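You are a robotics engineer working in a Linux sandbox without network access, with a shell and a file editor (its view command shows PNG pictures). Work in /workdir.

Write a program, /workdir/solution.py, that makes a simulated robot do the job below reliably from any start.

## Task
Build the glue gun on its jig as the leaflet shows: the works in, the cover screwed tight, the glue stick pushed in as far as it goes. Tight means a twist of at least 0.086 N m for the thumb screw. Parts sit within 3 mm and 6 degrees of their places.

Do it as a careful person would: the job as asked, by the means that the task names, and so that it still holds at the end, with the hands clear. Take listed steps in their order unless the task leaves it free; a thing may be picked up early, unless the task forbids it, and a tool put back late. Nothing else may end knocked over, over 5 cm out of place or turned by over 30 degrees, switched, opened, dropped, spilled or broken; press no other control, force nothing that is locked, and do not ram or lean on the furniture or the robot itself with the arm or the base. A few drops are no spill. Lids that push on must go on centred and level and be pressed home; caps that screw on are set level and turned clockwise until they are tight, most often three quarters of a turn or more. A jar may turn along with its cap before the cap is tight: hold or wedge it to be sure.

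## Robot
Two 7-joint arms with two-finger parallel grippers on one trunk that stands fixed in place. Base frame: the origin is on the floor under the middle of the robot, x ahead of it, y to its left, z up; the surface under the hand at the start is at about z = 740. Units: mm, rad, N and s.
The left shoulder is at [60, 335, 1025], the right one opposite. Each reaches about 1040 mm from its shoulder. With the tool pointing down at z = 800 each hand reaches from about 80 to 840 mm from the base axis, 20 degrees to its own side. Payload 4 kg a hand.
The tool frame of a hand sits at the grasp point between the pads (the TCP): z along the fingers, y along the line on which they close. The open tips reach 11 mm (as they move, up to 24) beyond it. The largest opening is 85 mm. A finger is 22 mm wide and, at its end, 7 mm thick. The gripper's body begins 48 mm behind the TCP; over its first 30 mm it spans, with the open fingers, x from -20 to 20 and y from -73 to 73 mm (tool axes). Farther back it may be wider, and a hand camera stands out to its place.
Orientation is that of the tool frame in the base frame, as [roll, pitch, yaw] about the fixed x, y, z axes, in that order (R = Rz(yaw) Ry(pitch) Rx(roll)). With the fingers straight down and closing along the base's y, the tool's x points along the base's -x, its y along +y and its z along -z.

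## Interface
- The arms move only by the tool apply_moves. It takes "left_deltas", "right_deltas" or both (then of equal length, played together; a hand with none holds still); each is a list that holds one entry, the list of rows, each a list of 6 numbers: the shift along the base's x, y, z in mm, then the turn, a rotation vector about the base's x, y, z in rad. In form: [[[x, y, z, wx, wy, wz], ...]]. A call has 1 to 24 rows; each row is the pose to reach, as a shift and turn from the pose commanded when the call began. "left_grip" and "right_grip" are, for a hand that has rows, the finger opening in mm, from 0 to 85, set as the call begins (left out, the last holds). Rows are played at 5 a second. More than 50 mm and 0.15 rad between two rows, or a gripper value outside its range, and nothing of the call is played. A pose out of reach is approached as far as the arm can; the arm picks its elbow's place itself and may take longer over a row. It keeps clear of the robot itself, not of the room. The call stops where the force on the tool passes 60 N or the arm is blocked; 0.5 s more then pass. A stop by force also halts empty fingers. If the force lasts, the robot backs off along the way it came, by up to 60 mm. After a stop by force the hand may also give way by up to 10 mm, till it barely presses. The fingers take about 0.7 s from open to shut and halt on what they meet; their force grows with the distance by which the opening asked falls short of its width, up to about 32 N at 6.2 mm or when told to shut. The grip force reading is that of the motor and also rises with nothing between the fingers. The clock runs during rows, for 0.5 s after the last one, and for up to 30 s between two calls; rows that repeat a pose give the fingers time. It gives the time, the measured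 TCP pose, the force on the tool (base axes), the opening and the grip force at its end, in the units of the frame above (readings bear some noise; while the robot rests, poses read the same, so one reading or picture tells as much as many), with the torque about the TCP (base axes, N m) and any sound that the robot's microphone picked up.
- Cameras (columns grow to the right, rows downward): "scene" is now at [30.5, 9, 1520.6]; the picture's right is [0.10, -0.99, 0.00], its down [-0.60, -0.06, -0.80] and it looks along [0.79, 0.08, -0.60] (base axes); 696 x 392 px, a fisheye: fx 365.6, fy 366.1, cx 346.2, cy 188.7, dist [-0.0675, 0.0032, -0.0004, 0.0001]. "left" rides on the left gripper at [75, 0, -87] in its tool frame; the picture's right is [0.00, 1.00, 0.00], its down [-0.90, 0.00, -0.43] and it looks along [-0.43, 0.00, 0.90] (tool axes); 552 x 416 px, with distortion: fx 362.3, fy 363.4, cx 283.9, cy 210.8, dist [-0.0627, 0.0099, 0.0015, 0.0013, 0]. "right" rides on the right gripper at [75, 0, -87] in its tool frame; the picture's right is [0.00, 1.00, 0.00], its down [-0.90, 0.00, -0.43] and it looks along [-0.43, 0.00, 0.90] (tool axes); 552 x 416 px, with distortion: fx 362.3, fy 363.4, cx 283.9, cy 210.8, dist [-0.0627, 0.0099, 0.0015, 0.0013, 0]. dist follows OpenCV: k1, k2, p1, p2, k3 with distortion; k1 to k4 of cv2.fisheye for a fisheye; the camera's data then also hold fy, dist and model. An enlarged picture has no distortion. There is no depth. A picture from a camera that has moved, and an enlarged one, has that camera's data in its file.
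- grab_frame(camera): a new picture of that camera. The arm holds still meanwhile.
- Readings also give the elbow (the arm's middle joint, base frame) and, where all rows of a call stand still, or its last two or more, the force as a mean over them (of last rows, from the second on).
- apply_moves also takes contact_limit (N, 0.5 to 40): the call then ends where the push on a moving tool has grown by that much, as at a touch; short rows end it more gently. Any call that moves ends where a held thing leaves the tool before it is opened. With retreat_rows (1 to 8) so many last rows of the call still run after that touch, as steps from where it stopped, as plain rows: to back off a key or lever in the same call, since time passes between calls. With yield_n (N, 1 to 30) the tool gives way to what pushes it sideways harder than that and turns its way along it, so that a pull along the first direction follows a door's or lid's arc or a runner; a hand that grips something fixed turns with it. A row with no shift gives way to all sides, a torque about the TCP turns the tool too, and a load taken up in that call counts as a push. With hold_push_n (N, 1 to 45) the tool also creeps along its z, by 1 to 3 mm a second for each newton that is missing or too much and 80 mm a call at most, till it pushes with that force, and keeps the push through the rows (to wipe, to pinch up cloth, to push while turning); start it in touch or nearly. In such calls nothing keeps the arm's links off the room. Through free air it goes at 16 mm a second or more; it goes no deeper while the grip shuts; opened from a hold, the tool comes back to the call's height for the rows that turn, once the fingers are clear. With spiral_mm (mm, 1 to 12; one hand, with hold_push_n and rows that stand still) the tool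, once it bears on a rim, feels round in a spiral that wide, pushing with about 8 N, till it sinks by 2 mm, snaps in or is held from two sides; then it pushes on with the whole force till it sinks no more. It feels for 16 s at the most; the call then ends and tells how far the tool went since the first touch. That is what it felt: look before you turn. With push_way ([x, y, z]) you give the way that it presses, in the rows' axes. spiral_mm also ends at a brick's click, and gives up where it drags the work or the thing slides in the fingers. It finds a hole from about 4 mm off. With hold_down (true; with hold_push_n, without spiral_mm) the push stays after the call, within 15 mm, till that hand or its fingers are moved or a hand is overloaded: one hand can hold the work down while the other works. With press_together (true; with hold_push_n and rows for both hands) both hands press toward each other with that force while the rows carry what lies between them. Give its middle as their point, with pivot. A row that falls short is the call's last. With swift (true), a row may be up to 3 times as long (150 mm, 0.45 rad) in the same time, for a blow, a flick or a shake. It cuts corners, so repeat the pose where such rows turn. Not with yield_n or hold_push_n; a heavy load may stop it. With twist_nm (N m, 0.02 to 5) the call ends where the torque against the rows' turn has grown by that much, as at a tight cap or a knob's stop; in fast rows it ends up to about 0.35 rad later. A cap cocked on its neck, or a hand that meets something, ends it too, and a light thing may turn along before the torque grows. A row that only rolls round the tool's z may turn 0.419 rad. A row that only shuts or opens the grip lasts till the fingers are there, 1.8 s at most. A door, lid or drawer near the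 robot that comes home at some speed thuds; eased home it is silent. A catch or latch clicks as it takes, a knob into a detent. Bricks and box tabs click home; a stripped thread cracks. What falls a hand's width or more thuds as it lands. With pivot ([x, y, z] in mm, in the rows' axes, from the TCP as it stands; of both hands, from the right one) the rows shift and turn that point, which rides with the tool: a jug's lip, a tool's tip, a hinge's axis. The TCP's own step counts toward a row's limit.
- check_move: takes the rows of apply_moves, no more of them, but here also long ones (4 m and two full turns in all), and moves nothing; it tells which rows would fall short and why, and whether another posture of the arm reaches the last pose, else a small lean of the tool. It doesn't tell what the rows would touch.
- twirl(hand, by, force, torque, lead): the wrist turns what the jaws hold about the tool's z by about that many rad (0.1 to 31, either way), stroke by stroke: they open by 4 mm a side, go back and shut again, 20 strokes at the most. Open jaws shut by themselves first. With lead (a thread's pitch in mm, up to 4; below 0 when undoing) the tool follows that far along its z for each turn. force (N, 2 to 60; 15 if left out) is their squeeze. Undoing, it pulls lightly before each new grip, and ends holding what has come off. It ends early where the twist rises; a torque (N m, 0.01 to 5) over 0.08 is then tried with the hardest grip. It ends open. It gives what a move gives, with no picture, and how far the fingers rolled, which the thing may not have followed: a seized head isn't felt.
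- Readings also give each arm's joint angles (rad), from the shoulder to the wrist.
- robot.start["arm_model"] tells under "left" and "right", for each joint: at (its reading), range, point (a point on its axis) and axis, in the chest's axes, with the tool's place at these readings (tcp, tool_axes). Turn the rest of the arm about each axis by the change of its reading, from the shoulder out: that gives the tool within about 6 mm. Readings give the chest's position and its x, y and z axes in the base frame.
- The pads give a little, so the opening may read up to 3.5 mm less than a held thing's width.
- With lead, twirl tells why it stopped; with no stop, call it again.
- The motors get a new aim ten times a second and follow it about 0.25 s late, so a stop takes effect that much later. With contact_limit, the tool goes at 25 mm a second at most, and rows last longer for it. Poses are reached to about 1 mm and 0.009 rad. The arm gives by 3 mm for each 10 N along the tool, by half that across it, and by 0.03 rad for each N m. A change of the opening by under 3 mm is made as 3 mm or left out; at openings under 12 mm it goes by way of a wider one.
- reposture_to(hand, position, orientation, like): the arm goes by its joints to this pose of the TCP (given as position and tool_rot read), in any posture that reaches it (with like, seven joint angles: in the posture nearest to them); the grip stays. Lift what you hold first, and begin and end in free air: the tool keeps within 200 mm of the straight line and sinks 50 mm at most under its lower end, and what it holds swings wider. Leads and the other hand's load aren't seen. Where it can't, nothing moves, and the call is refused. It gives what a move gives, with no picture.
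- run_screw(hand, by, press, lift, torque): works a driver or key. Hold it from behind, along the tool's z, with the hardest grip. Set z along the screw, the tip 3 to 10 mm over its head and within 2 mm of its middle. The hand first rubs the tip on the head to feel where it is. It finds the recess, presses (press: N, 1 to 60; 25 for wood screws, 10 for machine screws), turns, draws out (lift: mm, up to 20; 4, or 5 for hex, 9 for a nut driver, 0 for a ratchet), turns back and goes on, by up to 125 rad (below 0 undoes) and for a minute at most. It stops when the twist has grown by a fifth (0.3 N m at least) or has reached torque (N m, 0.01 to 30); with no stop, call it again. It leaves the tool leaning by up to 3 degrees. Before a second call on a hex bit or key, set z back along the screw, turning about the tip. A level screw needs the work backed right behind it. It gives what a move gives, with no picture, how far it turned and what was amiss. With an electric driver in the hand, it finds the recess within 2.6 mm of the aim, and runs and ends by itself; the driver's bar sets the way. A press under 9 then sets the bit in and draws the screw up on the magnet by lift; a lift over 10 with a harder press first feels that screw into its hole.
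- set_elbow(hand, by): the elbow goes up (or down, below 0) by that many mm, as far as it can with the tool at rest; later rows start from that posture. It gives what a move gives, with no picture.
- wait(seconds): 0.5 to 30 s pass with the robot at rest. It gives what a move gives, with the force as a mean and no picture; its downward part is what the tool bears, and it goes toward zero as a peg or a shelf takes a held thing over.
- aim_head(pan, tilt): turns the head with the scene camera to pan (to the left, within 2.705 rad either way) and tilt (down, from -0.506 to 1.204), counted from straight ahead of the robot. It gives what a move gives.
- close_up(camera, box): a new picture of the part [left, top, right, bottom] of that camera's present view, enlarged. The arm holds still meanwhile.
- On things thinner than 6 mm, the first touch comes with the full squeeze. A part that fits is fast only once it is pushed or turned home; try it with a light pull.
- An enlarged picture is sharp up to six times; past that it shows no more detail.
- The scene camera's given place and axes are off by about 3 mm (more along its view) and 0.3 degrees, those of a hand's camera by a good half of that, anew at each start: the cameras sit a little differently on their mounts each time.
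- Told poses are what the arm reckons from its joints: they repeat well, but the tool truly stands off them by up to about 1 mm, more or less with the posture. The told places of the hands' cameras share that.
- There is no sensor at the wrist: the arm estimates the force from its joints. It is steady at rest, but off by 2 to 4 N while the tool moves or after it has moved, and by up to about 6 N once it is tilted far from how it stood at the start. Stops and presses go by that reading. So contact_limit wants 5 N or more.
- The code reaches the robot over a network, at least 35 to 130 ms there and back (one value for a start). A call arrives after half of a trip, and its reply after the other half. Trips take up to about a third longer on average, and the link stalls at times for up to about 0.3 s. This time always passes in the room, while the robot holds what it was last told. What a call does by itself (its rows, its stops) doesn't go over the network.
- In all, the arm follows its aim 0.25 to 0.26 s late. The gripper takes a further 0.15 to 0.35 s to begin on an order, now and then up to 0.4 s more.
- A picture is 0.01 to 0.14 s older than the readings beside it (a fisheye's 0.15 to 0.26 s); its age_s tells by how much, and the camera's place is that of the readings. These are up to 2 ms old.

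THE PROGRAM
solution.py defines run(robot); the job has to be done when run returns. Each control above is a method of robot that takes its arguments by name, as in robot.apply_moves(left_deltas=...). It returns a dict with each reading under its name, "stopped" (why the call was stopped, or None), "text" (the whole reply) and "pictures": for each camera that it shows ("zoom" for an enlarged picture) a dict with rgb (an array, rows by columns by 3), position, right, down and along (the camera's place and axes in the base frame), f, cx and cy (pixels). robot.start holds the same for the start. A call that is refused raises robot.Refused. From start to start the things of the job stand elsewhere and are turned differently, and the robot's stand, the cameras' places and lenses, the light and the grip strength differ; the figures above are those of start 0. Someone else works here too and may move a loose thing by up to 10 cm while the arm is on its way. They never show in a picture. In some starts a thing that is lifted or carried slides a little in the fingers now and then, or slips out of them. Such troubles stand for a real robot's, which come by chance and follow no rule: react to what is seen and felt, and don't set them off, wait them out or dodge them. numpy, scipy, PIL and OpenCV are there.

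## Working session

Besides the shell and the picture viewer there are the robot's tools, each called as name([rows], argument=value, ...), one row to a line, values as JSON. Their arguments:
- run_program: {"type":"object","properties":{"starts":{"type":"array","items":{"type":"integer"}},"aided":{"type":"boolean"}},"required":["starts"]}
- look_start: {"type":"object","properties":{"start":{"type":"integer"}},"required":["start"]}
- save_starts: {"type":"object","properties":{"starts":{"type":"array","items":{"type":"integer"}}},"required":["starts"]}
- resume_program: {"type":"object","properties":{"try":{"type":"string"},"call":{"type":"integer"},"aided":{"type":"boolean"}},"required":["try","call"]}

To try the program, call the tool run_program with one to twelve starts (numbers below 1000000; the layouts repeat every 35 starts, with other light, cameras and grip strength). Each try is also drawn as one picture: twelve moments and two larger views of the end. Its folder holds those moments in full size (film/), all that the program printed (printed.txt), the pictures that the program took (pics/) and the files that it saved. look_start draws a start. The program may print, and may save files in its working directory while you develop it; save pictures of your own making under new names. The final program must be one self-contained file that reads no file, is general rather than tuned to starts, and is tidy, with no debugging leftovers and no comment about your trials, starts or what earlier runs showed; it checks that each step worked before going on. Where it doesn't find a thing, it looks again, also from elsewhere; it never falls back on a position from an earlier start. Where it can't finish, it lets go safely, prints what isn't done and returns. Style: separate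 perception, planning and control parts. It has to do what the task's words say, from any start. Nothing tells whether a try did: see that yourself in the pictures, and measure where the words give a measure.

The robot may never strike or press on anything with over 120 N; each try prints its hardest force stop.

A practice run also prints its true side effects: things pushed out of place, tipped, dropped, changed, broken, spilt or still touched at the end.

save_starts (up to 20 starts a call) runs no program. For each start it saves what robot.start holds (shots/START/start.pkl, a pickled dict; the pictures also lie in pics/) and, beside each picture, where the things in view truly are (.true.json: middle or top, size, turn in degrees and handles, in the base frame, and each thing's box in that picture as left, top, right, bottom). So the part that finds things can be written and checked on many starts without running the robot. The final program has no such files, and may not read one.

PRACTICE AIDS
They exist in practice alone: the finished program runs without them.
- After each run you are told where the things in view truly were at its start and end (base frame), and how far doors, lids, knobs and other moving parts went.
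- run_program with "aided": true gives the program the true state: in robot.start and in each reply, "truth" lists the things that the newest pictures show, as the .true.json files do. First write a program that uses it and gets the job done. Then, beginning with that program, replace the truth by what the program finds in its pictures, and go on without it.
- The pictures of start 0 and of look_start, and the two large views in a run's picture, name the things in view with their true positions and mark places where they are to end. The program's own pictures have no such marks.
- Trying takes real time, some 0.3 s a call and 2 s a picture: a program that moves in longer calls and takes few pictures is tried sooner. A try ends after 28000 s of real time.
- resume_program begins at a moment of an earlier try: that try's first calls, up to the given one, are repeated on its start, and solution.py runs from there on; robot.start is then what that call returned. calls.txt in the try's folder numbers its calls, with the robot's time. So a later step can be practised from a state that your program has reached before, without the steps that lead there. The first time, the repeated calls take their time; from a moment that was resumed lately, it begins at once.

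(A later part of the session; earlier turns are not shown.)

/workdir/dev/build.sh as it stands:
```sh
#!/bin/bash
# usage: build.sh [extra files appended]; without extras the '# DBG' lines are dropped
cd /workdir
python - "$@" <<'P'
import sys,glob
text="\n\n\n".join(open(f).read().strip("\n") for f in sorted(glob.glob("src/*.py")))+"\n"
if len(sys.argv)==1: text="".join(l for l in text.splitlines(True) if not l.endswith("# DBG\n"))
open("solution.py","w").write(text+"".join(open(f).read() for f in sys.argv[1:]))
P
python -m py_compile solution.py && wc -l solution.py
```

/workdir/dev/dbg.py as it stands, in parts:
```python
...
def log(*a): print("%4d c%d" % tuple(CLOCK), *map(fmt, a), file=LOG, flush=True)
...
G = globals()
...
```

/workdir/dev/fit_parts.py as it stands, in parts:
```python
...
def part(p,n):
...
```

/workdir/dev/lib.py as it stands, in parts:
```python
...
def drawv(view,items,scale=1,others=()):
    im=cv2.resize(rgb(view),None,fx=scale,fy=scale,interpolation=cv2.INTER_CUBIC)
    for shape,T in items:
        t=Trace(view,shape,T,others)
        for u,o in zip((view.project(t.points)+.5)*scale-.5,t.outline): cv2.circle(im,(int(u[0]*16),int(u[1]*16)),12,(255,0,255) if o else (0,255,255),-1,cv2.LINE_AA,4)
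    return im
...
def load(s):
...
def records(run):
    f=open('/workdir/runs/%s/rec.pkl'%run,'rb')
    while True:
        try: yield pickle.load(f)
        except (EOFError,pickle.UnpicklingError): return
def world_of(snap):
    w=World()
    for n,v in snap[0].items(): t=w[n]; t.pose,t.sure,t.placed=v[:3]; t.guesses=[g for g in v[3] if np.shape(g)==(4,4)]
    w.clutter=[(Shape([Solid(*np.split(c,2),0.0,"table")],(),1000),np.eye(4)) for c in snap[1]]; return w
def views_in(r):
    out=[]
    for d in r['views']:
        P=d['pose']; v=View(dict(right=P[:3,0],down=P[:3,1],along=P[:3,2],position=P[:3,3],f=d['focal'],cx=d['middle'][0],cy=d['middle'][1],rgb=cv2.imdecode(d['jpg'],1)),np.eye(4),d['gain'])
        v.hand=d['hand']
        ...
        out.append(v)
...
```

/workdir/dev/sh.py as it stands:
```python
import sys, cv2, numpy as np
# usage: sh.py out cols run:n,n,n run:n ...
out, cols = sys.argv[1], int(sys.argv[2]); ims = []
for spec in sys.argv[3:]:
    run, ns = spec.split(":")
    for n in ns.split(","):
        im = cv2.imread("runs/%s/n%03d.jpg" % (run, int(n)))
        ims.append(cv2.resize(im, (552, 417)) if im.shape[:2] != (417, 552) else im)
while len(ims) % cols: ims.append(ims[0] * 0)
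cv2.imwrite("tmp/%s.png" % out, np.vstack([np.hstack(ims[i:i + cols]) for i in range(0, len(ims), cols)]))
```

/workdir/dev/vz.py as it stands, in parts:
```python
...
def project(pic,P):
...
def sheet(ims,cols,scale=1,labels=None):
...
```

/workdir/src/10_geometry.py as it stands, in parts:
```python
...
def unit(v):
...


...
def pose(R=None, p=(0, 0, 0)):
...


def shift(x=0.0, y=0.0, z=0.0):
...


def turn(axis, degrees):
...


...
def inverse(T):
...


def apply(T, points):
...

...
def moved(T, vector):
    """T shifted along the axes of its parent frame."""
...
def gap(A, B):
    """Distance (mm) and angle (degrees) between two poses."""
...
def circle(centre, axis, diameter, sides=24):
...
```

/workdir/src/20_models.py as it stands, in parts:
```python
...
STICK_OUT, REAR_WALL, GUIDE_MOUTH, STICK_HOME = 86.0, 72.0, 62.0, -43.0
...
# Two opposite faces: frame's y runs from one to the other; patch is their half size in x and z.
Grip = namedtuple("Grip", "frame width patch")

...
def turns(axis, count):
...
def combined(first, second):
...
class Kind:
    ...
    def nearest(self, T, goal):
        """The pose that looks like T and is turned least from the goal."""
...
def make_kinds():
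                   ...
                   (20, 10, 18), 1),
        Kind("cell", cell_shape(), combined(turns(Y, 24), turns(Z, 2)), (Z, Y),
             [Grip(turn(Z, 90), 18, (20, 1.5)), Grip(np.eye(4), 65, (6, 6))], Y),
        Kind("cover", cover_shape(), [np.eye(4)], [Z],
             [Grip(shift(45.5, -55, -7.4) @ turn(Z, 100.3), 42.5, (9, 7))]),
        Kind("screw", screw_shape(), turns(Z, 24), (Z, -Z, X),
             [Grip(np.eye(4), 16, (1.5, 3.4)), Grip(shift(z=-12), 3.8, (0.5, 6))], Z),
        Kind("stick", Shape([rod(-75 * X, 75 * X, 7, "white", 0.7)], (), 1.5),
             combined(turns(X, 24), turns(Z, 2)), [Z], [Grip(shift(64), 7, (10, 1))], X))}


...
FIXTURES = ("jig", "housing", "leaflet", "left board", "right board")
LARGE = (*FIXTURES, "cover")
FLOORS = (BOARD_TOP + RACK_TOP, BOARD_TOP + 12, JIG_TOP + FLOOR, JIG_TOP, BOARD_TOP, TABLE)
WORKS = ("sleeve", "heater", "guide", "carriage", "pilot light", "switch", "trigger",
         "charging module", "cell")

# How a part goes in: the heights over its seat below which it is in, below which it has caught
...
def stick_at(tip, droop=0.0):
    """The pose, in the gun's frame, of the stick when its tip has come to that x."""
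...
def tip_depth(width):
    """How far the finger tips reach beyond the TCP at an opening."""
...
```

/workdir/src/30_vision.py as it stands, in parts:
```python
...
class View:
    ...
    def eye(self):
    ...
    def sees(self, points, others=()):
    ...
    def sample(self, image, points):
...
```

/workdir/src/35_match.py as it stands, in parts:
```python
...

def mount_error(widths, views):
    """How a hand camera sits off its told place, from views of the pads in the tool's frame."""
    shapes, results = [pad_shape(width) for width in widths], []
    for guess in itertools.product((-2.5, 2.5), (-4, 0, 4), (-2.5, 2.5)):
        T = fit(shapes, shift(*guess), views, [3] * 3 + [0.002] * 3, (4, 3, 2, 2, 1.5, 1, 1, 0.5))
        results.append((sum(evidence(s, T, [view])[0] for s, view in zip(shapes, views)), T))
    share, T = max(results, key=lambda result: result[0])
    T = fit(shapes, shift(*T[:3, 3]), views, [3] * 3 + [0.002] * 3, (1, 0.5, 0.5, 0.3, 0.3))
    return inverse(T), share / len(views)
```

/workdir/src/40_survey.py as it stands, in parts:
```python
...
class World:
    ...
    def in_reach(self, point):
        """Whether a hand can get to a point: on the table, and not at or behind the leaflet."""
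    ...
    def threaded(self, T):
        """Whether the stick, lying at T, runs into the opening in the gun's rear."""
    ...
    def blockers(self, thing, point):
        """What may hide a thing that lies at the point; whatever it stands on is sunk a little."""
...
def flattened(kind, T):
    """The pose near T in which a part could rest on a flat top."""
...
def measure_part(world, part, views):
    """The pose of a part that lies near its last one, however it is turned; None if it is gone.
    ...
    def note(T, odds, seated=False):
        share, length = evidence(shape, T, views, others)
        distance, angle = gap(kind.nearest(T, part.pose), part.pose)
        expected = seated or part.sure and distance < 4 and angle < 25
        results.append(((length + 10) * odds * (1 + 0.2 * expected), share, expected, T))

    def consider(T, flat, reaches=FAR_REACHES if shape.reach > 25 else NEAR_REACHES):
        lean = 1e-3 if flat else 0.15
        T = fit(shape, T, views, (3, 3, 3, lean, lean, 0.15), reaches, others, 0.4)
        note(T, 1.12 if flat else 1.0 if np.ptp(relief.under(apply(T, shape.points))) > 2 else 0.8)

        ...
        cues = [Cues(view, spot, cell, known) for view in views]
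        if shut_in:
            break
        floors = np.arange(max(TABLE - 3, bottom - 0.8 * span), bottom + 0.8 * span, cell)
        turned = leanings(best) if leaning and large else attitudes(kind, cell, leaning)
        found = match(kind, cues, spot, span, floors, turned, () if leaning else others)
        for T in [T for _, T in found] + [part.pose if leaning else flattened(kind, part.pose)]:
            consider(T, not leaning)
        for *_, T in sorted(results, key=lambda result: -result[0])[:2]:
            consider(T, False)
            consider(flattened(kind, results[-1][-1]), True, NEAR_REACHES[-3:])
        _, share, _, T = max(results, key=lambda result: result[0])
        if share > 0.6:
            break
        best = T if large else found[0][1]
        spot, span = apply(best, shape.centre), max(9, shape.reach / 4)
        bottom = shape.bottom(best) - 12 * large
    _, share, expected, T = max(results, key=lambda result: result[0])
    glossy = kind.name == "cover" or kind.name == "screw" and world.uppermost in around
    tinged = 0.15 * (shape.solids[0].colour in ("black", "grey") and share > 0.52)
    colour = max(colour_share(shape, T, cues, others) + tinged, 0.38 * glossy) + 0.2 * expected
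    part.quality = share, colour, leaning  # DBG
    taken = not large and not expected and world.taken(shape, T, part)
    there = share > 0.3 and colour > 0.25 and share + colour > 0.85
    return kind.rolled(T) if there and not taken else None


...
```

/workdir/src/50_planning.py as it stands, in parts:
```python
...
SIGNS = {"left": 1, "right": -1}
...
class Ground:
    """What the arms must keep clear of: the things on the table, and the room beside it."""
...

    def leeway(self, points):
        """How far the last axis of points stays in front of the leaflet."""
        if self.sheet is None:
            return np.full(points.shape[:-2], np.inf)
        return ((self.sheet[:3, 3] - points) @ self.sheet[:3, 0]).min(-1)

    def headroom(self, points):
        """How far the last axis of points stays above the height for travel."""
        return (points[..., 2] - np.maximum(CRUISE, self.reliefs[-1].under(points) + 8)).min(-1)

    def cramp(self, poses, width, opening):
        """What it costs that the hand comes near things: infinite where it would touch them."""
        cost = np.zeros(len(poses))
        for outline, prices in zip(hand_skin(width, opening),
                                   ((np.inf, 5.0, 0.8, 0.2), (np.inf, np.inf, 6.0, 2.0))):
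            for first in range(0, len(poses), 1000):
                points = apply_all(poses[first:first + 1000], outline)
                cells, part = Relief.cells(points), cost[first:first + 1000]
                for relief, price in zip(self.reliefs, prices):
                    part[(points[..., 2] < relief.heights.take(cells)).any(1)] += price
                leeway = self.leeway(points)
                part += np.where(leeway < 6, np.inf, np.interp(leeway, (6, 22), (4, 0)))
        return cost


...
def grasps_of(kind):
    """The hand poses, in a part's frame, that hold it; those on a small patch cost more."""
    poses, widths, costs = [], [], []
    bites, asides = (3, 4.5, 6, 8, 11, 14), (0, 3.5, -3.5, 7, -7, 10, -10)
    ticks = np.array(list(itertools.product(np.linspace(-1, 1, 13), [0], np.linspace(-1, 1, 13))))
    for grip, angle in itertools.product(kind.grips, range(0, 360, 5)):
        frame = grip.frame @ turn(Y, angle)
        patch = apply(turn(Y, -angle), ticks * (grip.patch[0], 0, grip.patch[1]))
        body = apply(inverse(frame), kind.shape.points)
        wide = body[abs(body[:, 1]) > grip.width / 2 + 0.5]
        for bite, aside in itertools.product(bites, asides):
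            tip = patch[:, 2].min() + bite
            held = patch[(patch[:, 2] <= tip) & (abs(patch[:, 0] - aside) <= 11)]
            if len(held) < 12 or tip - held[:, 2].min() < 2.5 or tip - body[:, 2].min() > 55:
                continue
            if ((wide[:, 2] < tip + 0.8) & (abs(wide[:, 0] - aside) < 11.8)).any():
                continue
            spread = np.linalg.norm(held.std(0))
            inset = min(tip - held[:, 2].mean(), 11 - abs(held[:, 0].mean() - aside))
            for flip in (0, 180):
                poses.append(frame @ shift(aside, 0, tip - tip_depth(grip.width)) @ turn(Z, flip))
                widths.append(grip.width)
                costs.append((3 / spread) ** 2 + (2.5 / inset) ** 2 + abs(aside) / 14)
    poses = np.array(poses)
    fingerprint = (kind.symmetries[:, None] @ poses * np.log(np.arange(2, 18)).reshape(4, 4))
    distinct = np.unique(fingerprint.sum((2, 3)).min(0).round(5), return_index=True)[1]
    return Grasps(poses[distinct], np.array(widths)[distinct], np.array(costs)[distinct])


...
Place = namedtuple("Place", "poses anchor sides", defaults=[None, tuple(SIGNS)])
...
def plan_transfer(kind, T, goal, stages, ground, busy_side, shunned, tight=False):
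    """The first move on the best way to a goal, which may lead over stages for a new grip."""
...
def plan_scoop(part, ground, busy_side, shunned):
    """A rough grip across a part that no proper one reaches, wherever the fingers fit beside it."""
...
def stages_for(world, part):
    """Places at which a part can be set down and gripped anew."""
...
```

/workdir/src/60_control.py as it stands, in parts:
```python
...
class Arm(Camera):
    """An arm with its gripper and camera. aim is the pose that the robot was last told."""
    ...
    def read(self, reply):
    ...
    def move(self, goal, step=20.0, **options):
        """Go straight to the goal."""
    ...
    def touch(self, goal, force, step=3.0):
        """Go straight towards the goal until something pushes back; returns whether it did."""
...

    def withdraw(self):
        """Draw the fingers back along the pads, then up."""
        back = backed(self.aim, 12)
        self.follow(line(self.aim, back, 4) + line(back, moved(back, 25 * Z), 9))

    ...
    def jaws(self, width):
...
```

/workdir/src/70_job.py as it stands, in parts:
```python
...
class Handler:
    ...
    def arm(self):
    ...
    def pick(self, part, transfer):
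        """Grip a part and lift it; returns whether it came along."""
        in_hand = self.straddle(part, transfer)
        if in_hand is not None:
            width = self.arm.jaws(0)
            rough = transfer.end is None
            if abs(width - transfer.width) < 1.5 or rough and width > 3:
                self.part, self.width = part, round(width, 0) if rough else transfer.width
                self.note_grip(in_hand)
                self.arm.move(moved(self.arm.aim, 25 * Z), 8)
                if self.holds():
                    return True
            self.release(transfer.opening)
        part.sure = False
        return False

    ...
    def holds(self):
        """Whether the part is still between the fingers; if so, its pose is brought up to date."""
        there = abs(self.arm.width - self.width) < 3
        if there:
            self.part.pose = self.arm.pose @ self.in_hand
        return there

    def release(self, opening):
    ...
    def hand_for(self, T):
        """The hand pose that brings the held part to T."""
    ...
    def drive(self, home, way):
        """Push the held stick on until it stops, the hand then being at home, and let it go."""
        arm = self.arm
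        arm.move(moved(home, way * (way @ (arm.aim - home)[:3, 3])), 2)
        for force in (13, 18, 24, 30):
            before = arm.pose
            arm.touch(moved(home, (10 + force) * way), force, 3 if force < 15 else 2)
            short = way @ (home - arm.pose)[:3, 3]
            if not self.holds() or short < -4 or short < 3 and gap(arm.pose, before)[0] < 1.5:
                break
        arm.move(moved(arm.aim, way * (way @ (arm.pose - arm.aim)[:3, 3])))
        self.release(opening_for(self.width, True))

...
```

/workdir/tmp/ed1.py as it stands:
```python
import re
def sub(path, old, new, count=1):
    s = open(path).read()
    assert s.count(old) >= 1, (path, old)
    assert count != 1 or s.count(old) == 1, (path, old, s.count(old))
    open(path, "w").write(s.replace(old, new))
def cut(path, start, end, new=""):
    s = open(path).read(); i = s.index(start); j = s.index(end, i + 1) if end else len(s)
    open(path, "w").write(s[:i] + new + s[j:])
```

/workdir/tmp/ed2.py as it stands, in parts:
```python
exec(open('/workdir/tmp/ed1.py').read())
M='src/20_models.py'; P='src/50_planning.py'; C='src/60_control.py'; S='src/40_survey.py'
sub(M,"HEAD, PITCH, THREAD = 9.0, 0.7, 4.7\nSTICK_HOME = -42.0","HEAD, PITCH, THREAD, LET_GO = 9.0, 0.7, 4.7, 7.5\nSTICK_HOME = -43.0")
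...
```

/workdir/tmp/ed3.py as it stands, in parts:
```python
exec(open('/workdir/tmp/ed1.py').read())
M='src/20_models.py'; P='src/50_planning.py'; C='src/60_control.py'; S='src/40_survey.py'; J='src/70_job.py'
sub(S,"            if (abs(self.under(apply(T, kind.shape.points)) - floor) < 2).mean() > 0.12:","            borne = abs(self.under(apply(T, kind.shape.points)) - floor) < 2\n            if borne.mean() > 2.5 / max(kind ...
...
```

```bash
cd /workdir && cat > tmp/ed60.py <<'E'
exec(open('tmp/ed1.py').read())
sub('src/35_match.py', '''def mount_error(''', '''def bore_odds(shape, T, views, others):
    """Below 1 for a bored block if the views show round mouths on other faces than its ends."""
    half, doubt = shape.corners.max(0) + shape.radii[0], 0.0
    for view, k in itertools.product(views, range(3)):
        normal = T[:3, k] * np.sign((view.eye - T[:3, 3]) @ T[:3, k])
        centre = T[:3, 3] + half[k] * normal
        facing = unit(view.eye - centre) @ normal
        rings = np.array([circle(centre, normal, diameter) for diameter in (10.2, 13.8)])
        seen = view.sees(rings[1], others) & (rings[1, :, 2] > centre[2] - 4)
        if facing > 0.12 and seen.sum() > 7:
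            inner, outer = np.log(view.sample(view.light, rings) + 0.004)
            step, shading = (np.median(np.linalg.norm(outer - other, axis=1)[seen])
                             for other in (inner, np.roll(outer, 1, 0)))
            mouth = (step - shading) / (0.06 + 0.4 * facing) - 1
            doubt += min(facing, 0.4) * np.clip(mouth if k else -mouth, 0, 1)
    return np.exp(-doubt)


def mount_error(''')
sub('src/20_models.py', '''LARGE = (*FIXTURES, "cover")
''', '''LARGE = (*FIXTURES, "cover")
# The bored blocks are nearly cubes: these turns hardly change their outline.
BORED = ("sleeve", "guide", "carriage")
CUBE_TURNS = combined(turns(unit(X + Y + Z), 3), [np.eye(4), turn(Z, 90)])[1:]
''')
sub('src/40_survey.py', '''        results.append(((length + 10) * odds''', '''        if part.name in BORED and length > 0:
            odds *= bore_odds(shape, T, views, others)
        results.append(((length + 10) * odds''')
sub('src/40_survey.py', '''        for *_, T in sorted(results, key=lambda result: -result[0])[:2]:
''', '''        for T in ranked()[0][-1] @ CUBE_TURNS if part.name in BORED else ():
            consider(T, not leaning and gap(flattened(kind, T), T)[1] < 2)
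        for *_, T in ranked()[:2]:
''')
sub('src/40_survey.py', '''        _, share, _, T = max(results, key=lambda result: result[0])
''', '''        _, share, _, T = ranked()[0]
''')
sub('src/40_survey.py', '''    _, share, expected, T = max(results, key=lambda result: result[0])
''', '''    _, share, expected, T = ranked()[0]
''')
sub('src/40_survey.py', '''    def consider(T, flat,''', '''    def ranked():
        return sorted(results, key=lambda result: -result[0])

    def consider(T, flat,''')
sub('src/40_survey.py', "consider(T, not leaning and gap(flattened(kind, T), T)[1] < 2)", "consider(T, gap(flattened(kind, T), T)[1] < 2)")
E
python tmp/ed60.py && cat > dev/q44.py <<'E'
exec(open('/workdir/dev/lib.py').read())
from multiprocessing import Pool
cv2.setNumThreads(1)
D=pickle.load(open('/workdir/data/bored.pkl','rb'))
def one(i):
    r=D[i]; W=world_of(r['world']); x=W[r['name']]; V=views_in(r); T=measure_part(W,x,V)
    if T is None: return '%s %d %s None %s'%(r['run'],r['call'],r['name'],x.quality)
    g=gap(x.kind.nearest(T,r['T']),r['T']); o=bore_odds(x.shape,T,V,W.blockers(x,T[:3,3]))
    if g[0]>0.6 or g[1]>3 or o<0.9: return '%s %d %s gap %s odds %.2f q %s up %s -> %s'%(r['run'],r['call'],r['name'],np.round(g,1),o,np.round(x.quality,2),r['T'][2,:3].round(2),T[2,:3].round(2))
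with Pool(2) as p: print(*[x for x in p.map(one,range(len(D))) if x],sep='\n')
E
time OMP_NUM_THREADS=1 timeout 560 python dev/q44.py
```

```text
041_start4 118 guide gap [  5. 119.] odds 1.00 q [0.58 0.91 1.  ] up [-0.  1. -0.] -> [-0. -0. -1.]
045_start39 392 guide gap [0. 0.] odds 0.89 q [0.62 0.55 0.  ] up [0. 0. 1.] -> [0. 0. 1.]
045_start43 148 carriage gap [0. 0.] odds 0.87 q [0.65 0.82 0.  ] up [ 0. -0.  1.] -> [ 0. -0.  1.]
045_start46 128 sleeve gap [  5.7 104.4] odds 1.00 q [0.41 0.46 1.  ] up [ 0.36 -0.27  0.89] -> [ 0.99 -0.15  0.05]
053_start70 117 guide gap [ 11.6 116.4] odds 1.00 q [0.38 0.62 1.  ] up [ 0.05 -0.07  1.  ] -> [-0.  1.  0.]
053_start70 127 guide gap [ 0.6 90. ] odds 1.00 q [0.55 0.5  1.  ] up [-0.  0.  1.] -> [-0. -1.  0.]
053_start85 54 sleeve gap [ 0.1 89.8] odds 1.00 q [0.63 1.   0.  ] up [ 0. -0.  1.] -> [-0. -0.  1.]
053_start85 107 sleeve gap [ 0. 90.] odds 1.00 q [0.77 1.   0.  ] up [-0.  0. -1.] -> [ 0. -0.  1.]
053_start85 400 sleeve gap [ 0.1 89.9] odds 1.00 q [0.72 0.94 0.  ] up [ 0.  0. -1.] -> [0. 0. 1.]
real	5m54.252s
user	11m33.985s
sys	0m2.874s
```

```bash
cd /workdir && cat > dev/q45.py <<'E'
exec(open('/workdir/dev/lib.py').read())
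D=pickle.load(open('/workdir/data/bored.pkl','rb')); rows=[]
for r in D:
    if (r['run'],r['call']) in (('041_start4',118),('045_start46',128),('053_start70',117),('053_start70',127)):
        W=world_of(r['world']); x=W[r['name']]; V=views_in(r); T=measure_part(W,x,V); row=[]
        for v in V:
            c=((v.project(T[:3,3])+.5)*2).astype(int).clip(170,(1104-170,832-170))
            for items in ([],[(x.shape,T)]): row.append(drawv(v,items,2)[c[1]-130:c[1]+130,c[0]-170:c[0]+170])
        rows.append(np.hstack(row))
cv2.imwrite('/workdir/tmp/a.png',np.vstack(rows)[...,::-1])
E
OMP_NUM_THREADS=1 python dev/q45.py; awk '/== the guide/{f=1} /== the carriage/{f=0} f' runs/053_start70/log.txt | cut -c1-170 | head -50; grep == runs/053_start70/log.txt
```

```text
 184 c91 == the guide
 193 c95   measure guide ok (0.81 0.80 False) at [695.8 170.7 758. ] moved [-2.5  0.7  0. ] up (0.00 -0.00 1.00) (n10 n11)
 193 c95  plan guide (right 18 final 4.50 25 25) 0.9s
 207 c101  pick ((0.79 62.67) (0.44 0.28)) width 17.90 
 218 c105   held ((0.72 32.17) (0.72 31.38)) [ 0.2 -0.2  0.2 -0.1  0.5 -0.1] n12
 218 c105   anchor housing (0.70 354.13) [0.5 1.  0.3] rise -0.51 
 225 c108    feel again 2 True [1.8 0.4 0.7]
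 225 c108   lower 6.37 xy [ 0.5  0.5  0.2 -0.1  0.2] F [1.8 0.4 0.7]
 226 c109   peck 2 toward camera 1.0 aside 0.0 ray 58.14
 228 c111   lower 0.77 xy [ 0.5 -0.5  0.2 -0.1  0.2] F [ 1.3 -0.4  3.1]
 237 c117   anchor housing (0.33 53.19) [-0.2  0.3 -0.2] rise 0.48 n13
 237 c117   measure guide ok (0.46 0.58 True) at [737.  -86.7 777.9] moved [-3.9 -5.  10.2] up (0.05 -0.07 1.00) (n14 n15)
 237 c117   error guide ([ 5.7 -3.  11. ] [-1.2 -5.4 89.3]) 
 237 c117  plan guide (right 22 final 2.83 6 10) 0.3s
 256 c123  PICK FAILED ((0.42 13.73) (0.52 4.43)) width 29.20 18.90
 262 c127   anchor housing (0.39 170.20) [ 1.7 -7.7 -0.7] rise -0.24 n16
 262 c127   measure guide ok (0.58 0.56 True) at [740.7 -88.7 776.8] moved [ 3.7 -2.  -1.1] up (0.06 0.05 1.00) (n17 n18)
 262 c127   error guide ([-0.1 -0.4  9.9] [ 2.8 -3.4  3.2]) 
 262 c127  plan guide (right 22 final 2.88 8 5) 0.3s
 278 c132  pick ((0.67 41.43) (0.11 0.98)) width 22.00 
 279 c134   held ((0.69 32.28) (0.69 30.81)) [ 0.1  0.1  0.1 -0.2  0.7 -0.4] n19
 279 c134   anchor housing (0.46 135.89) [-3.3  0.7 -0.2] rise 1.26 n20
 285 c137    feel again 2 True [ 0.3 -3.3 -0.4]
 285 c137   lower 14.51 xy [ 1.3 -0.3  0.1 -0.  -0.2] F [ 0.3 -3.3 -0.4]
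 286 c138   peck 2 toward camera 1.0 aside -1.0 ray 27.63
 289 c140   lower 14.71 xy [ 1.6 -1.1  0.1 -0.2 -0.2] F [ 1.  -1.3 -1. ]
 290 c141   peck 3 toward camera -2.0 aside -0.1 ray 27.63
 294 c144    feel again 2 True [ 2.5 -0.7 -1.1]
 294 c144   lower 14.71 xy [-1.9  0.6 -0.1  0.1 -0.2] F [ 2.5 -0.7 -1.1]
 295 c145   peck 4 toward camera 2.0 aside 0.1 ray 27.63
 299 c148    feel again 2 True [ 1.8 -1.2  0.5]
 299 c148   lower 13.21 xy [ 3.2  0.  -0.1  0.1 -0.2] F [ 1.8 -1.2  0.5]
 300 c149   peck 5 toward camera 1.0 aside 1.0 ray 27.63
 303 c151   lower 14.11 xy [ 1.7  1.2 -0.1  0.1 -0.2] F [ 1.6 -1.1  0.1]
 304 c152   peck 6 toward camera -1.0 aside -1.0 ray 27.63
 306 c154   lower 14.61 xy [ 0.  -0.8 -0.1  0.1 -0.2] F [ 1.3 -1.   0.9]
 307 c155   peck 7 toward camera -1.1 aside 2.0 ray 27.63
 311 c158    feel again 2 True [ 2.1 -1.4  0.8]
 311 c158   lower 14.31 xy [-0.2  1.8 -0.1  0.1 -0.2] F [ 2.1 -1.4  0.8]
 312 c159   peck 8 toward camera -3.0 aside -1.1 ray 27.63
 315 c161   lower 15.21 xy [-1.9 -0.5 -0.2 -0.3 -0.3] F [ 1.9 -2.6  1.4]
 316 c162   peck 9 toward camera 3.0 aside 1.1 ray 27.63
 320 c165    feel again 2 True [ 1.4 -1.7  1.8]
 320 c165   lower 8.71 xy [ 3.5  0.6 -0.2 -0.1  0.2] F [ 1.4 -1.7  1.8]
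 323 c168   held ((0.70 34.16) (0.71 34.97)) [ 0.8  0.2  0.4 -0.1 -2.3  0.3] n21
 323 c168   anchor housing (0.52 194.34) [0.3 0.  0.4] rise -1.67 
 330 c171    feel again 2 True [ 1.3 -1.9  0.2]
 330 c171   lower 15.20 xy [ 0.9  0.7 -0.3 -0.5 -0.1] F [ 1.3 -1.9  0.2]
 331 c172   peck 2 toward camera 2.0 aside 0.0 ray 24.90
 335 c175    feel again 2 True [ 2.3 -0.6  1.5]
   0 c0 == the survey of the table
  53 c49 == the sleeve
 145 c71 == the heater
 184 c91 == the guide
 803 c508 == the carriage
 865 c541 == the pilot light
 895 c560 == the switch
 968 c596 == the trigger
1015 c615 == the charging module
1092 c650 == the cell
1152 c678 == the cover
1306 c751 == the screw 1
1611 c888 == the screw 2
1872 c1007 == the screw 3
2100 c1118 == the glue stick
2188 c1153 == the last check of the trigger
2220 c1167 == end
```

View /workdir/tmp/a.png

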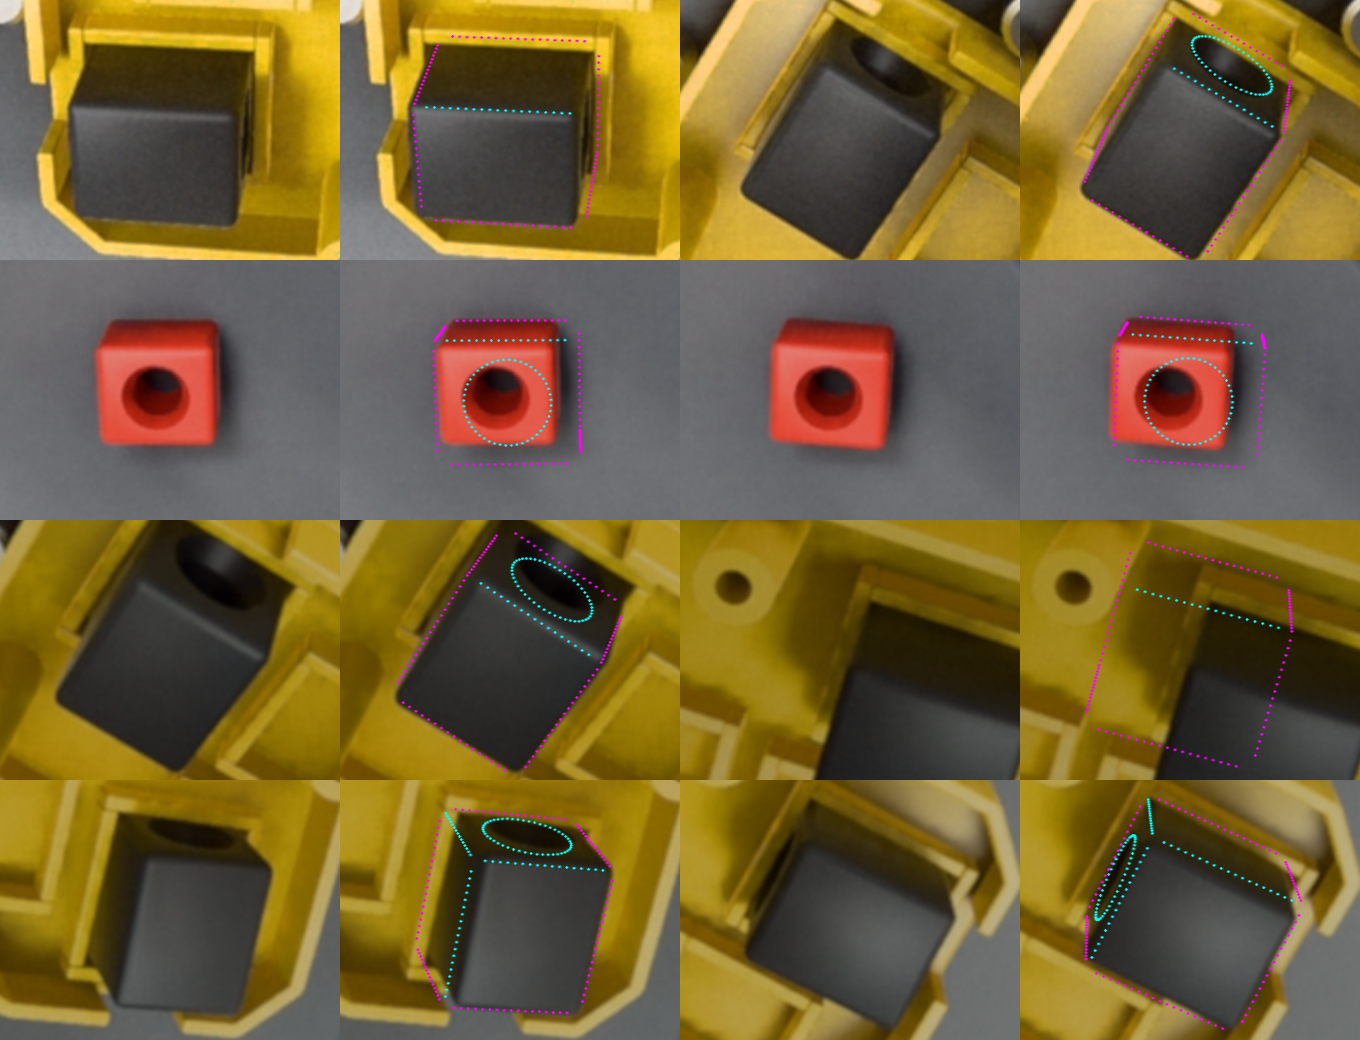

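```bash
cd /workdir && awk '/== the guide/{f=1} /== the carriage/{f=0} f' runs/053_start70/log.txt | grep -v -E "peck|lower|feel again" | cut -c1-170 | tail -n +19 | head -70; awk '$1>=105 && $1<=116' runs/053_start70/trace.txt | cut -d' ' -f1-8; python dev/sh.py b 3 053_start70:12,13,15,16,18,20
```

```text
 323 c168   held ((0.70 34.16) (0.71 34.97)) [ 0.8  0.2  0.4 -0.1 -2.3  0.3] n21
 323 c168   anchor housing (0.52 194.34) [0.3 0.  0.4] rise -1.67 
 372 c205   held ((0.73 35.97) (0.74 36.95)) [-0.3 -0.2  0.2 -0.4 -0.5 -0.1] n22
 372 c205   anchor housing (0.52 191.77) [-1.3 -2.1 -0.9] rise -2.07 
 419 c240  LAY DOWN 22.00
 435 c249   measure guide ok (0.66 1.11 False) at [450.1 -49.3 750.5] moved [-0.5  0.1 -0.7] up (0.00 -0.00 -1.00) (n23 n24)
 435 c249  plan guide (right 22 final 2.68 9 9) 0.3s
 446 c254  pick ((0.78 53.82) (0.22 0.13)) width 22.00 
 448 c256   held ((0.71 24.15) (0.72 24.20)) [-0.1  0.1 -0.  -0.   0.1  0.1] n25
 448 c256   anchor housing (0.45 96.76) [-1.   0.6 -0.5] rise -2.13 n26
 494 c291   held ((0.75 26.18) (0.76 26.68)) [ 0.1  0.   0.   0.2 -0.  -0.5] n27
 494 c291   anchor housing (0.45 102.16) [-0.7 -0.  -0.9] rise -1.65 n28
 541 c327   held ((0.72 25.14) (0.74 27.24)) [ 0.1 -0.4 -0.1  0.4  0.4 -0.4] n29
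 541 c327   anchor housing (0.48 123.85) [ 1.1 -1.2 -0.1] rise -1.89 n30
 585 c360  LAY DOWN 22.00
 601 c369   measure guide ok (0.61 0.88 False) at [449.5 -49.1 750.8] moved [-1.5  0.3  2.2] up (0.00 0.00 1.00) (n31 n32)
 601 c369  plan guide (right 18 final 2.59 14 15) 0.4s
 610 c374  pick ((0.64 43.37) (0.21 0.13)) width 17.90 
 618 c377   held ((0.74 36.56) (0.74 36.53)) [ 0.2 -0.2  0.   0.  -0.3 -0.1] n33
 618 c377   anchor housing (0.42 92.29) [-3.9  6.3  0.8] rise -0.88 n34
 665 c413   held ((0.75 36.98) (0.75 36.99)) [ 0.1  0.1  0.1  0.1 -0.2  0.1] n35
 665 c413   anchor housing (0.45 117.69) [ 4.6  4.2 -0.3] rise -0.73 n36
 712 c450   held ((0.71 34.78) (0.72 35.86)) [ 0.5 -0.1  0.1  0.   0.9 -0. ] n37
 712 c450   anchor housing (0.56 219.52) [ 2.9 -0.4 -0.3] rise -2.46 
 758 c484  LAY DOWN 17.90
 774 c493   measure guide ok (0.68 1.07 False) at [449.8 -49.1 750.7] moved [-0.4  0.4  0.7] up (-0.00 0.00 -1.00) (n38 n39)
 774 c493  plan guide (right 18 final 3.70 24 24) 0.6s
 786 c498  pick ((0.82 53.31) (0.57 0.13)) width 17.90 
 788 c500   held ((0.79 23.99) (0.76 22.51)) [ 0.3 -0.1  0.2  0.1 -0.9  0.2] n40
 788 c500   anchor housing (0.73 217.29) [-0.1 -0.9  2.9] rise -0.05 
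 803 c508   anchor housing (0.74 826.61) [-0.6 -0.2  0. ] rise -0.86 
 803 c508   measure guide ok (0.60 0.89 True) at [740.5 -82.3 766.7] moved [-0.2 -0.4 -0.6] up (-0.00 -0.00 -1.00) (n41 n42)
 803 c508   error guide ([ 0.5  0.6 -0.2] [-0.  -0.   0.1]) 
106 right 740.5 -89.0 816.9 3.138 0.443 -1.572
107 right 741.1 -88.7 797.3 -3.14 0.45 -1.569
108 right 740.6 -88.6 797.3 -3.14 0.449 -1.569
109 right 740.3 -88.6 799.3 -3.14 0.449 -1.569
110 right 740.2 -89.8 799.1 -3.14 0.449 -1.569
111 right 740.6 -89.6 791.7 -3.14 0.45 -1.569
112 right 740.1 -90.1 787.7 3.142 0.449 -1.571
113 right 739.9 -89.9 825.4 3.142 0.447 -1.569
114 right 728.5 -96.0 837.1 -2.883 -0.047 -1.056
116 right 760.9 -77.8 829.7 -3.119 -0.257 0.262
```

View /workdir/tmp/b.png

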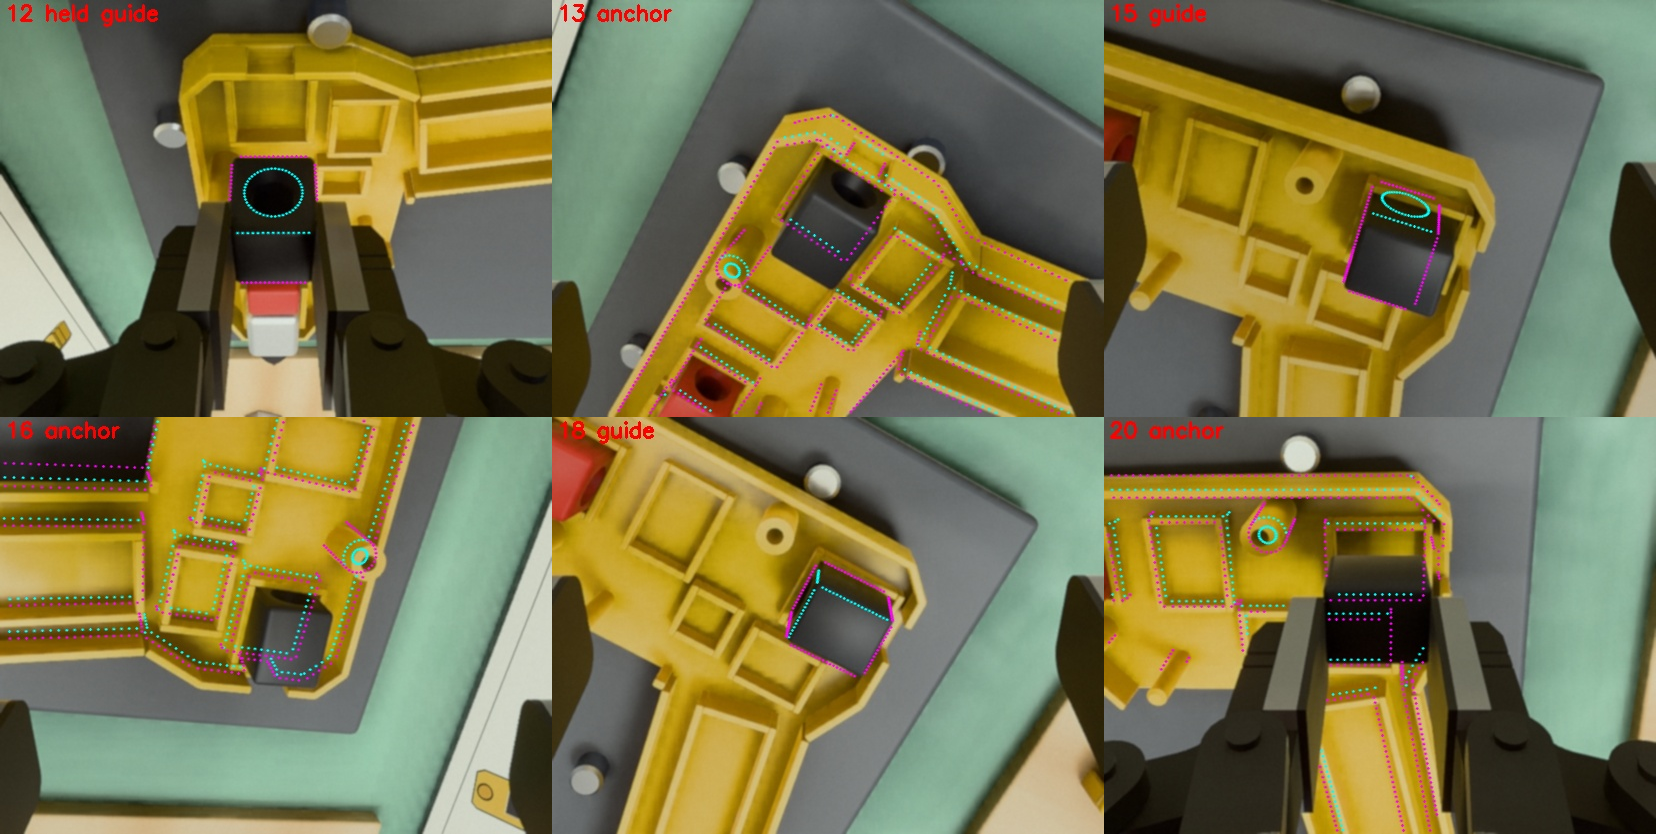

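```bash
cd /workdir && grep -c -E "anchor (housing|cover) \(0\.[0-4]" runs/0{41,42,45,52,53}_*/log.txt | awk -F: '$2>1' | tr '\n' ' '; cat > dev/q46.py <<'E'
import glob,re,numpy as np,collections
S=collections.defaultdict(list)
for d in sorted(glob.glob('/workdir/runs/05[23]_*')):
    tr={int(l.split()[0]):np.array(l.split()[2:5],float) for l in open(d+'/trace.txt')}
    L=open(d+'/log.txt').read().split('\n'); step=''
    for i,l in enumerate(L):
        if '==' in l: step=l.split('== ')[1][:12]
        if ' lower ' in l:
            nxt=next(x for x in L[i+1:] if 'feel again' not in x)
            if 'anchor' in nxt and 'held' not in nxt:
                c=int(l.split()[1][1:])
                if c+1 in tr: S[step[:9]].append(tr[c+1][2]-tr[c][2])
for k,v in S.items(): print(k,len(v),np.percentile(v,[0,10,50,90]).round(1))
E
python dev/q46.py
```

```text
runs/041_start10/log.txt:12 runs/042_start17/log.txt:2 runs/045_start39/log.txt:2 runs/045_start48/log.txt:2 runs/052_start52/log.txt:2 runs/052_start53/log.txt:3 runs/053_start70/log.txt:8 runs/053_start80/log.txt:6 runs/053_start89/log.txt:5 the sleev 23 [-2.6 -2.2 -2.  -1.5]
the heate 24 [-3.3 -2.8 -2.  -1.4]
the guide 25 [-4.  -2.8 -2.1 -1.5]
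the carri 23 [-3.1 -2.8 -2.2 -0.5]
the pilot 23 [-3.1 -2.7 -2.1 -0.4]
the switc 23 [-3.2 -2.4 -1.9 -0.8]
the trigg 23 [-3.2 -2.5 -2.1 -1.2]
the charg 23 [-3.7 -2.4 -2.1 -0.1]
the cell 23 [-2.5 -2.3 -1.7 -1. ]
the cover 24 [-3.2 -2.2 -1.4  0.1]
the screw 66 [-1.9 -0.1  0.   1.1]
```

```bash
cd /workdir && grep -E "anchor (housing|cover) \(0\.[0-4]" runs/0{42,45,52,53}_*/log.txt | grep -v -E "053_start(70|80)" | cut -c6-150
```

```text
042_start17/log.txt:1568 c777   anchor cover (0.43 102.85) [-0.6  0.2 -0.1] rise -0.39 n131
042_start17/log.txt:1586 c786   anchor cover (0.48 147.14) [0.  0.1 0. ] rise -0.41 n134
042_start9/log.txt:1826 c910   anchor cover (0.44 22.00) [-0.2 -0.4  0.3] rise 0.37 n143
045_start39/log.txt:1278 c526   anchor cover (0.49 59.79) [-0.3  0.1 -0.2] rise -0.70 n89
045_start39/log.txt:1284 c531   anchor cover (0.49 58.80) [-0.3  0.3  0. ] rise -1.59 n91
045_start48/log.txt: 945 c406   anchor cover (0.48 56.84) [-0.1 -0.9 -0.8] rise 0.27 n81
045_start48/log.txt: 951 c411   anchor cover (0.49 58.45) [ 0.1 -0.  -0.2] rise 0.73 n83
052_start52/log.txt:1223 c534   anchor cover (0.48 56.74) [ 0.7 -0.5 -0.4] rise -0.42 n93
052_start52/log.txt:1229 c539   anchor cover (0.49 60.89) [-0.1 -0.   0. ] rise -0.56 n95
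052_start53/log.txt: 948 c421   anchor cover (0.47 191.88) [-0.1 -0.4 -0.1] rise -0.12 n83
052_start53/log.txt:1513 c686   anchor cover (0.48 149.68) [ 0.3 -0.2 -0. ] rise -0.02 n111
052_start53/log.txt:1534 c695   anchor cover (0.46 133.73) [-0.  -0.2 -0. ] rise 0.13 n114
052_start55/log.txt: 880 c408   anchor cover (0.49 65.22) [ 0.  -0.5 -0.5] rise 1.15 n81
053_start89/log.txt:1134 c475   anchor cover (0.48 60.13) [ 0.1 -0.4 -0.4] rise -0.02 n96
053_start89/log.txt:1140 c480   anchor cover (0.46 53.42) [-0.5  0.3 -0. ] rise 0.02 n98
053_start89/log.txt:1199 c510   anchor cover (0.45 48.46) [ 0.2 -0.6 -0.6] rise -0.35 n103
053_start89/log.txt:1205 c515   anchor cover (0.43 45.23) [-0.5 -0.1 -0.2] rise -0.11 n105
053_start89/log.txt:1707 c758   anchor cover (0.49 147.23) [-0.3  0.1  0. ] rise -0.28 n136
```

```bash
cd /workdir && cat > tmp/ed61.py <<'E'
exec(open('tmp/ed1.py').read())
cut('src/50_planning.py', '    def leeway(self, points):', '    def headroom', '''    def leeway(self, points, half_width=np.inf):
        """How far the last axis of points stays in front of the leaflet, or beside its edge."""
        if self.sheet is None:
            return np.full(points.shape[:-2], np.inf)
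        ahead, aside = np.moveaxis((self.sheet[:3, 3] - points) @ self.sheet[:3, :2], -1, 0)
        return np.maximum(ahead, abs(aside) - half_width).min(-1)

''')
sub('src/50_planning.py', "leeway = self.leeway(points)\n", "leeway = self.leeway(points, 216)\n")
sub('src/50_planning.py', "costs.append((3 / spread) ** 2 + (2.5 / inset) ** 2 + abs(aside) / 14)", "costs.append((3 / spread) ** 2 + (grip.inset / inset) ** 2 + abs(aside) / 14)")
sub('src/20_models.py', '''Grip = namedtuple("Grip", "frame width patch")''', '''# inset is how far the patch should lie from the edges of the pads.
Grip = namedtuple("Grip", "frame width patch inset", defaults=[2.5])''')
sub('src/20_models.py', "Grip(shift(64), 7, (10, 1))", "Grip(shift(64), 7, (10, 1), 7)")
sub('src/60_control.py', '''    def withdraw(self):''', '''    def ease(self, way):
        """Stop pushing along a way, so that the hand does not jump on when it lets go."""
        self.move(moved(self.aim, way * (way @ (self.pose - self.aim)[:3, 3])))

    def withdraw(self):''')
sub('src/70_job.py', '''        arm.move(moved(arm.aim, way * (way @ (arm.pose - arm.aim)[:3, 3])))
''', '''        arm.ease(way)
''')
sub('src/70_job.py', '''            if there:
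                self.release(''', '''            if there:
                arm.ease(Z)
                self.release(''')
sub('src/70_job.py', '''                self.arm.jaws(0)
                self.part, self.width, self.in_hand = stick, transfer.width, in_hand
                self.drive(self.hand_for(transfer.end), -self.world["housing"].pose[:3, 0])
''', '''                self.arm.jaws(0)
                self.part, self.width, self.in_hand = stick, transfer.width, in_hand
                self.drive(self.hand_for(transfer.end), -self.world["housing"].pose[:3, 0])
''')
sub('src/70_job.py', '''        for force in (13, 18, 24, 30):
            before = arm.pose
            arm.touch(moved(home, (10 + force) * way), force, 3 if force < 15 else 2)
            short = way @ (home - arm.pose)[:3, 3]
            if not self.holds() or short < -4 or short < 3 and gap(arm.pose, before)[0] < 1.5:
                break
''', '''        for force in itertools.takewhile(lambda _: self.holds(), (13, 18, 24, 30)):
            before = arm.pose
            arm.touch(moved(home, (10 + force) * way), force, 3 if force < 15 else 2)
            short = way @ (home - arm.pose)[:3, 3]
            if short < -4 or short < 3 and gap(arm.pose, before)[0] < 1.5:
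                break
''')
E
python tmp/ed61.py; cat > dev/q47.py <<'E'
exec(open('/workdir/dev/lib.py').read())
tl=lambda T: int(np.degrees(np.arccos(min(1,-T[2,2]))))
for r in records('053_start79'):
    if r['what']=='noplan':
        W=world_of(r['world']); x=W[r['name']]; g=Ground(W,x); sh={s:[] for s in SIGNS}; print(x.pose)
        for d in ((0,0),(0,-30),(0,-45),(-15,-60),(-25,-100),(20,0),(40,0),(60,20),(80,20)):
            P=moved(r['T'],(*d,0)); x.pose=P
            p=plan_transfer(x.kind,P,Place(r['goal'],W['housing']),stages_for(W,x),g,'left',sh); s=plan_scoop(x,g,'left',sh)
            print(P[:3,3],p and (p.side,p.final,round(p.cost,1),tl(p.start@p.grasp)),s and (s.side,round(s.cost,1)),W.in_reach(P[:3,3]))
        break
for run in sorted(glob.glob('/workdir/runs/05[23]_*')):
    n=0
    for r in records(os.path.basename(run)):
        if r['what']=='part' and r['name']=='stick' and n<(3 if '80' in run else 1):
            n+=1; W=world_of(r['world']); x=W['stick']; T=measure_part(W,x,views_in(r)); G=W['housing'].pose
            if T is None: continue
            x.pose=T; sh={s:[] for s in SIGNS}
            if W.threaded(T): p=plan_transfer(x.kind,T,Place([G@stick_at(STICK_HOME)],None,['right']),[],Ground(W,x),'right',sh,True)
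            else: p=plan_transfer(x.kind,T,Place([G@stick_at(t) for t in (STICK_OUT,20,STICK_HOME)],W['cover'],['right']),stages_for(W,x),Ground(W,x),'right',sh)
            print(run[-12:],p.final,round(p.cost,1),tl(p.start@p.grasp),tl(p.end@p.grasp),apply(inverse(G)@p.end@p.grasp,tip_depth(7)*Z).round(1))
E
OMP_NUM_THREADS=1 timeout 560 python dev/q47.py
```

```text
[[ -0.     -0.31   -0.951 798.467]
 [ -0.      0.951  -0.31  188.413]
 [  1.     -0.     -0.    749.   ]
 [  0.      0.      0.      1.   ]]
[798.467 188.413 749.   ] ('left', np.False_, np.float64(20.0), 40) ('left', np.float64(5.4)) True
[798.467 158.413 749.   ] ('left', np.False_, np.float64(27.1), 45) None True
[798.467 143.413 749.   ] None None False
[783.467 128.413 749.   ] None None False
[773.467  88.413 749.   ] ('left', np.False_, np.float64(18.5), 40) ('left', np.float64(11.9)) True
[818.467 188.413 749.   ] ('left', np.False_, np.float64(22.6), 50) ('left', np.float64(7.8)) True
[838.467 188.413 749.   ] ('left', np.False_, np.float64(23.4), 55) ('left', np.float64(8.8)) True
[858.467 208.413 749.   ] None ('left', np.float64(7.9)) True
[878.467 208.413 749.   ] None ('left', np.float64(9.7)) True
052_start107 True 1.6 0 0 [228.5   0.    4.9]
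052_start119 True 6.7 17 9 [231.   -0.    8.5]
052_start141 True 1.7 0 0 [228.5  -0.    4.9]
052_start148 True 4.8 10 9 [231.    0.    8.5]
052_start156 True 3.3 15 0 [228.5   0.    7.9]
/052_start46 True 1.6 0 0 [228.5  -0.    4.9]
/052_start52 True 1.6 0 0 [228.5  -0.    4.9]
/052_start53 True 1.6 0 0 [228.5  -0.    4.9]
/052_start55 True 1.6 0 0 [228.5  -0.    4.9]
/052_start57 True 4.1 15 4 [228.   -0.    8.5]
/052_start76 True 6.5 15 15 [228.5   1.8   8.1]
/052_start82 True 5.6 17 9 [227.5  -0.    9.1]
053_start106 True 1.7 0 0 [228.5  -0.    4.9]
/053_start70 True 4.2 15 4 [228.   -0.    8.5]
/053_start73 True 1.7 0 0 [228.5   0.    4.9]
/053_start74 True 2.1 0 0 [228.5  -0.    4.9]
/053_start75 True 2.0 0 0 [228.5  -0.    7.9]
/053_start77 True 1.6 0 0 [228.5  -0.    4.9]
/053_start80 True 5.2 17 9 [227.    0.    6.1]
/053_start80 True 3.8 5 15 [99.   1.7  8.7]
/053_start80 True 3.9 2 15 [99.5  1.8  8.1]
/053_start83 True 1.7 0 0 [228.5   0.    4.9]
/053_start89 True 2.9 15 0 [228.5  -0.    7.9]
/053_start91 True 5.2 17 9 [227.    0.    6.1]
```

```bash
cd /workdir
dev/build.sh dev/dbg.py
```

```text
2779 solution.py
```

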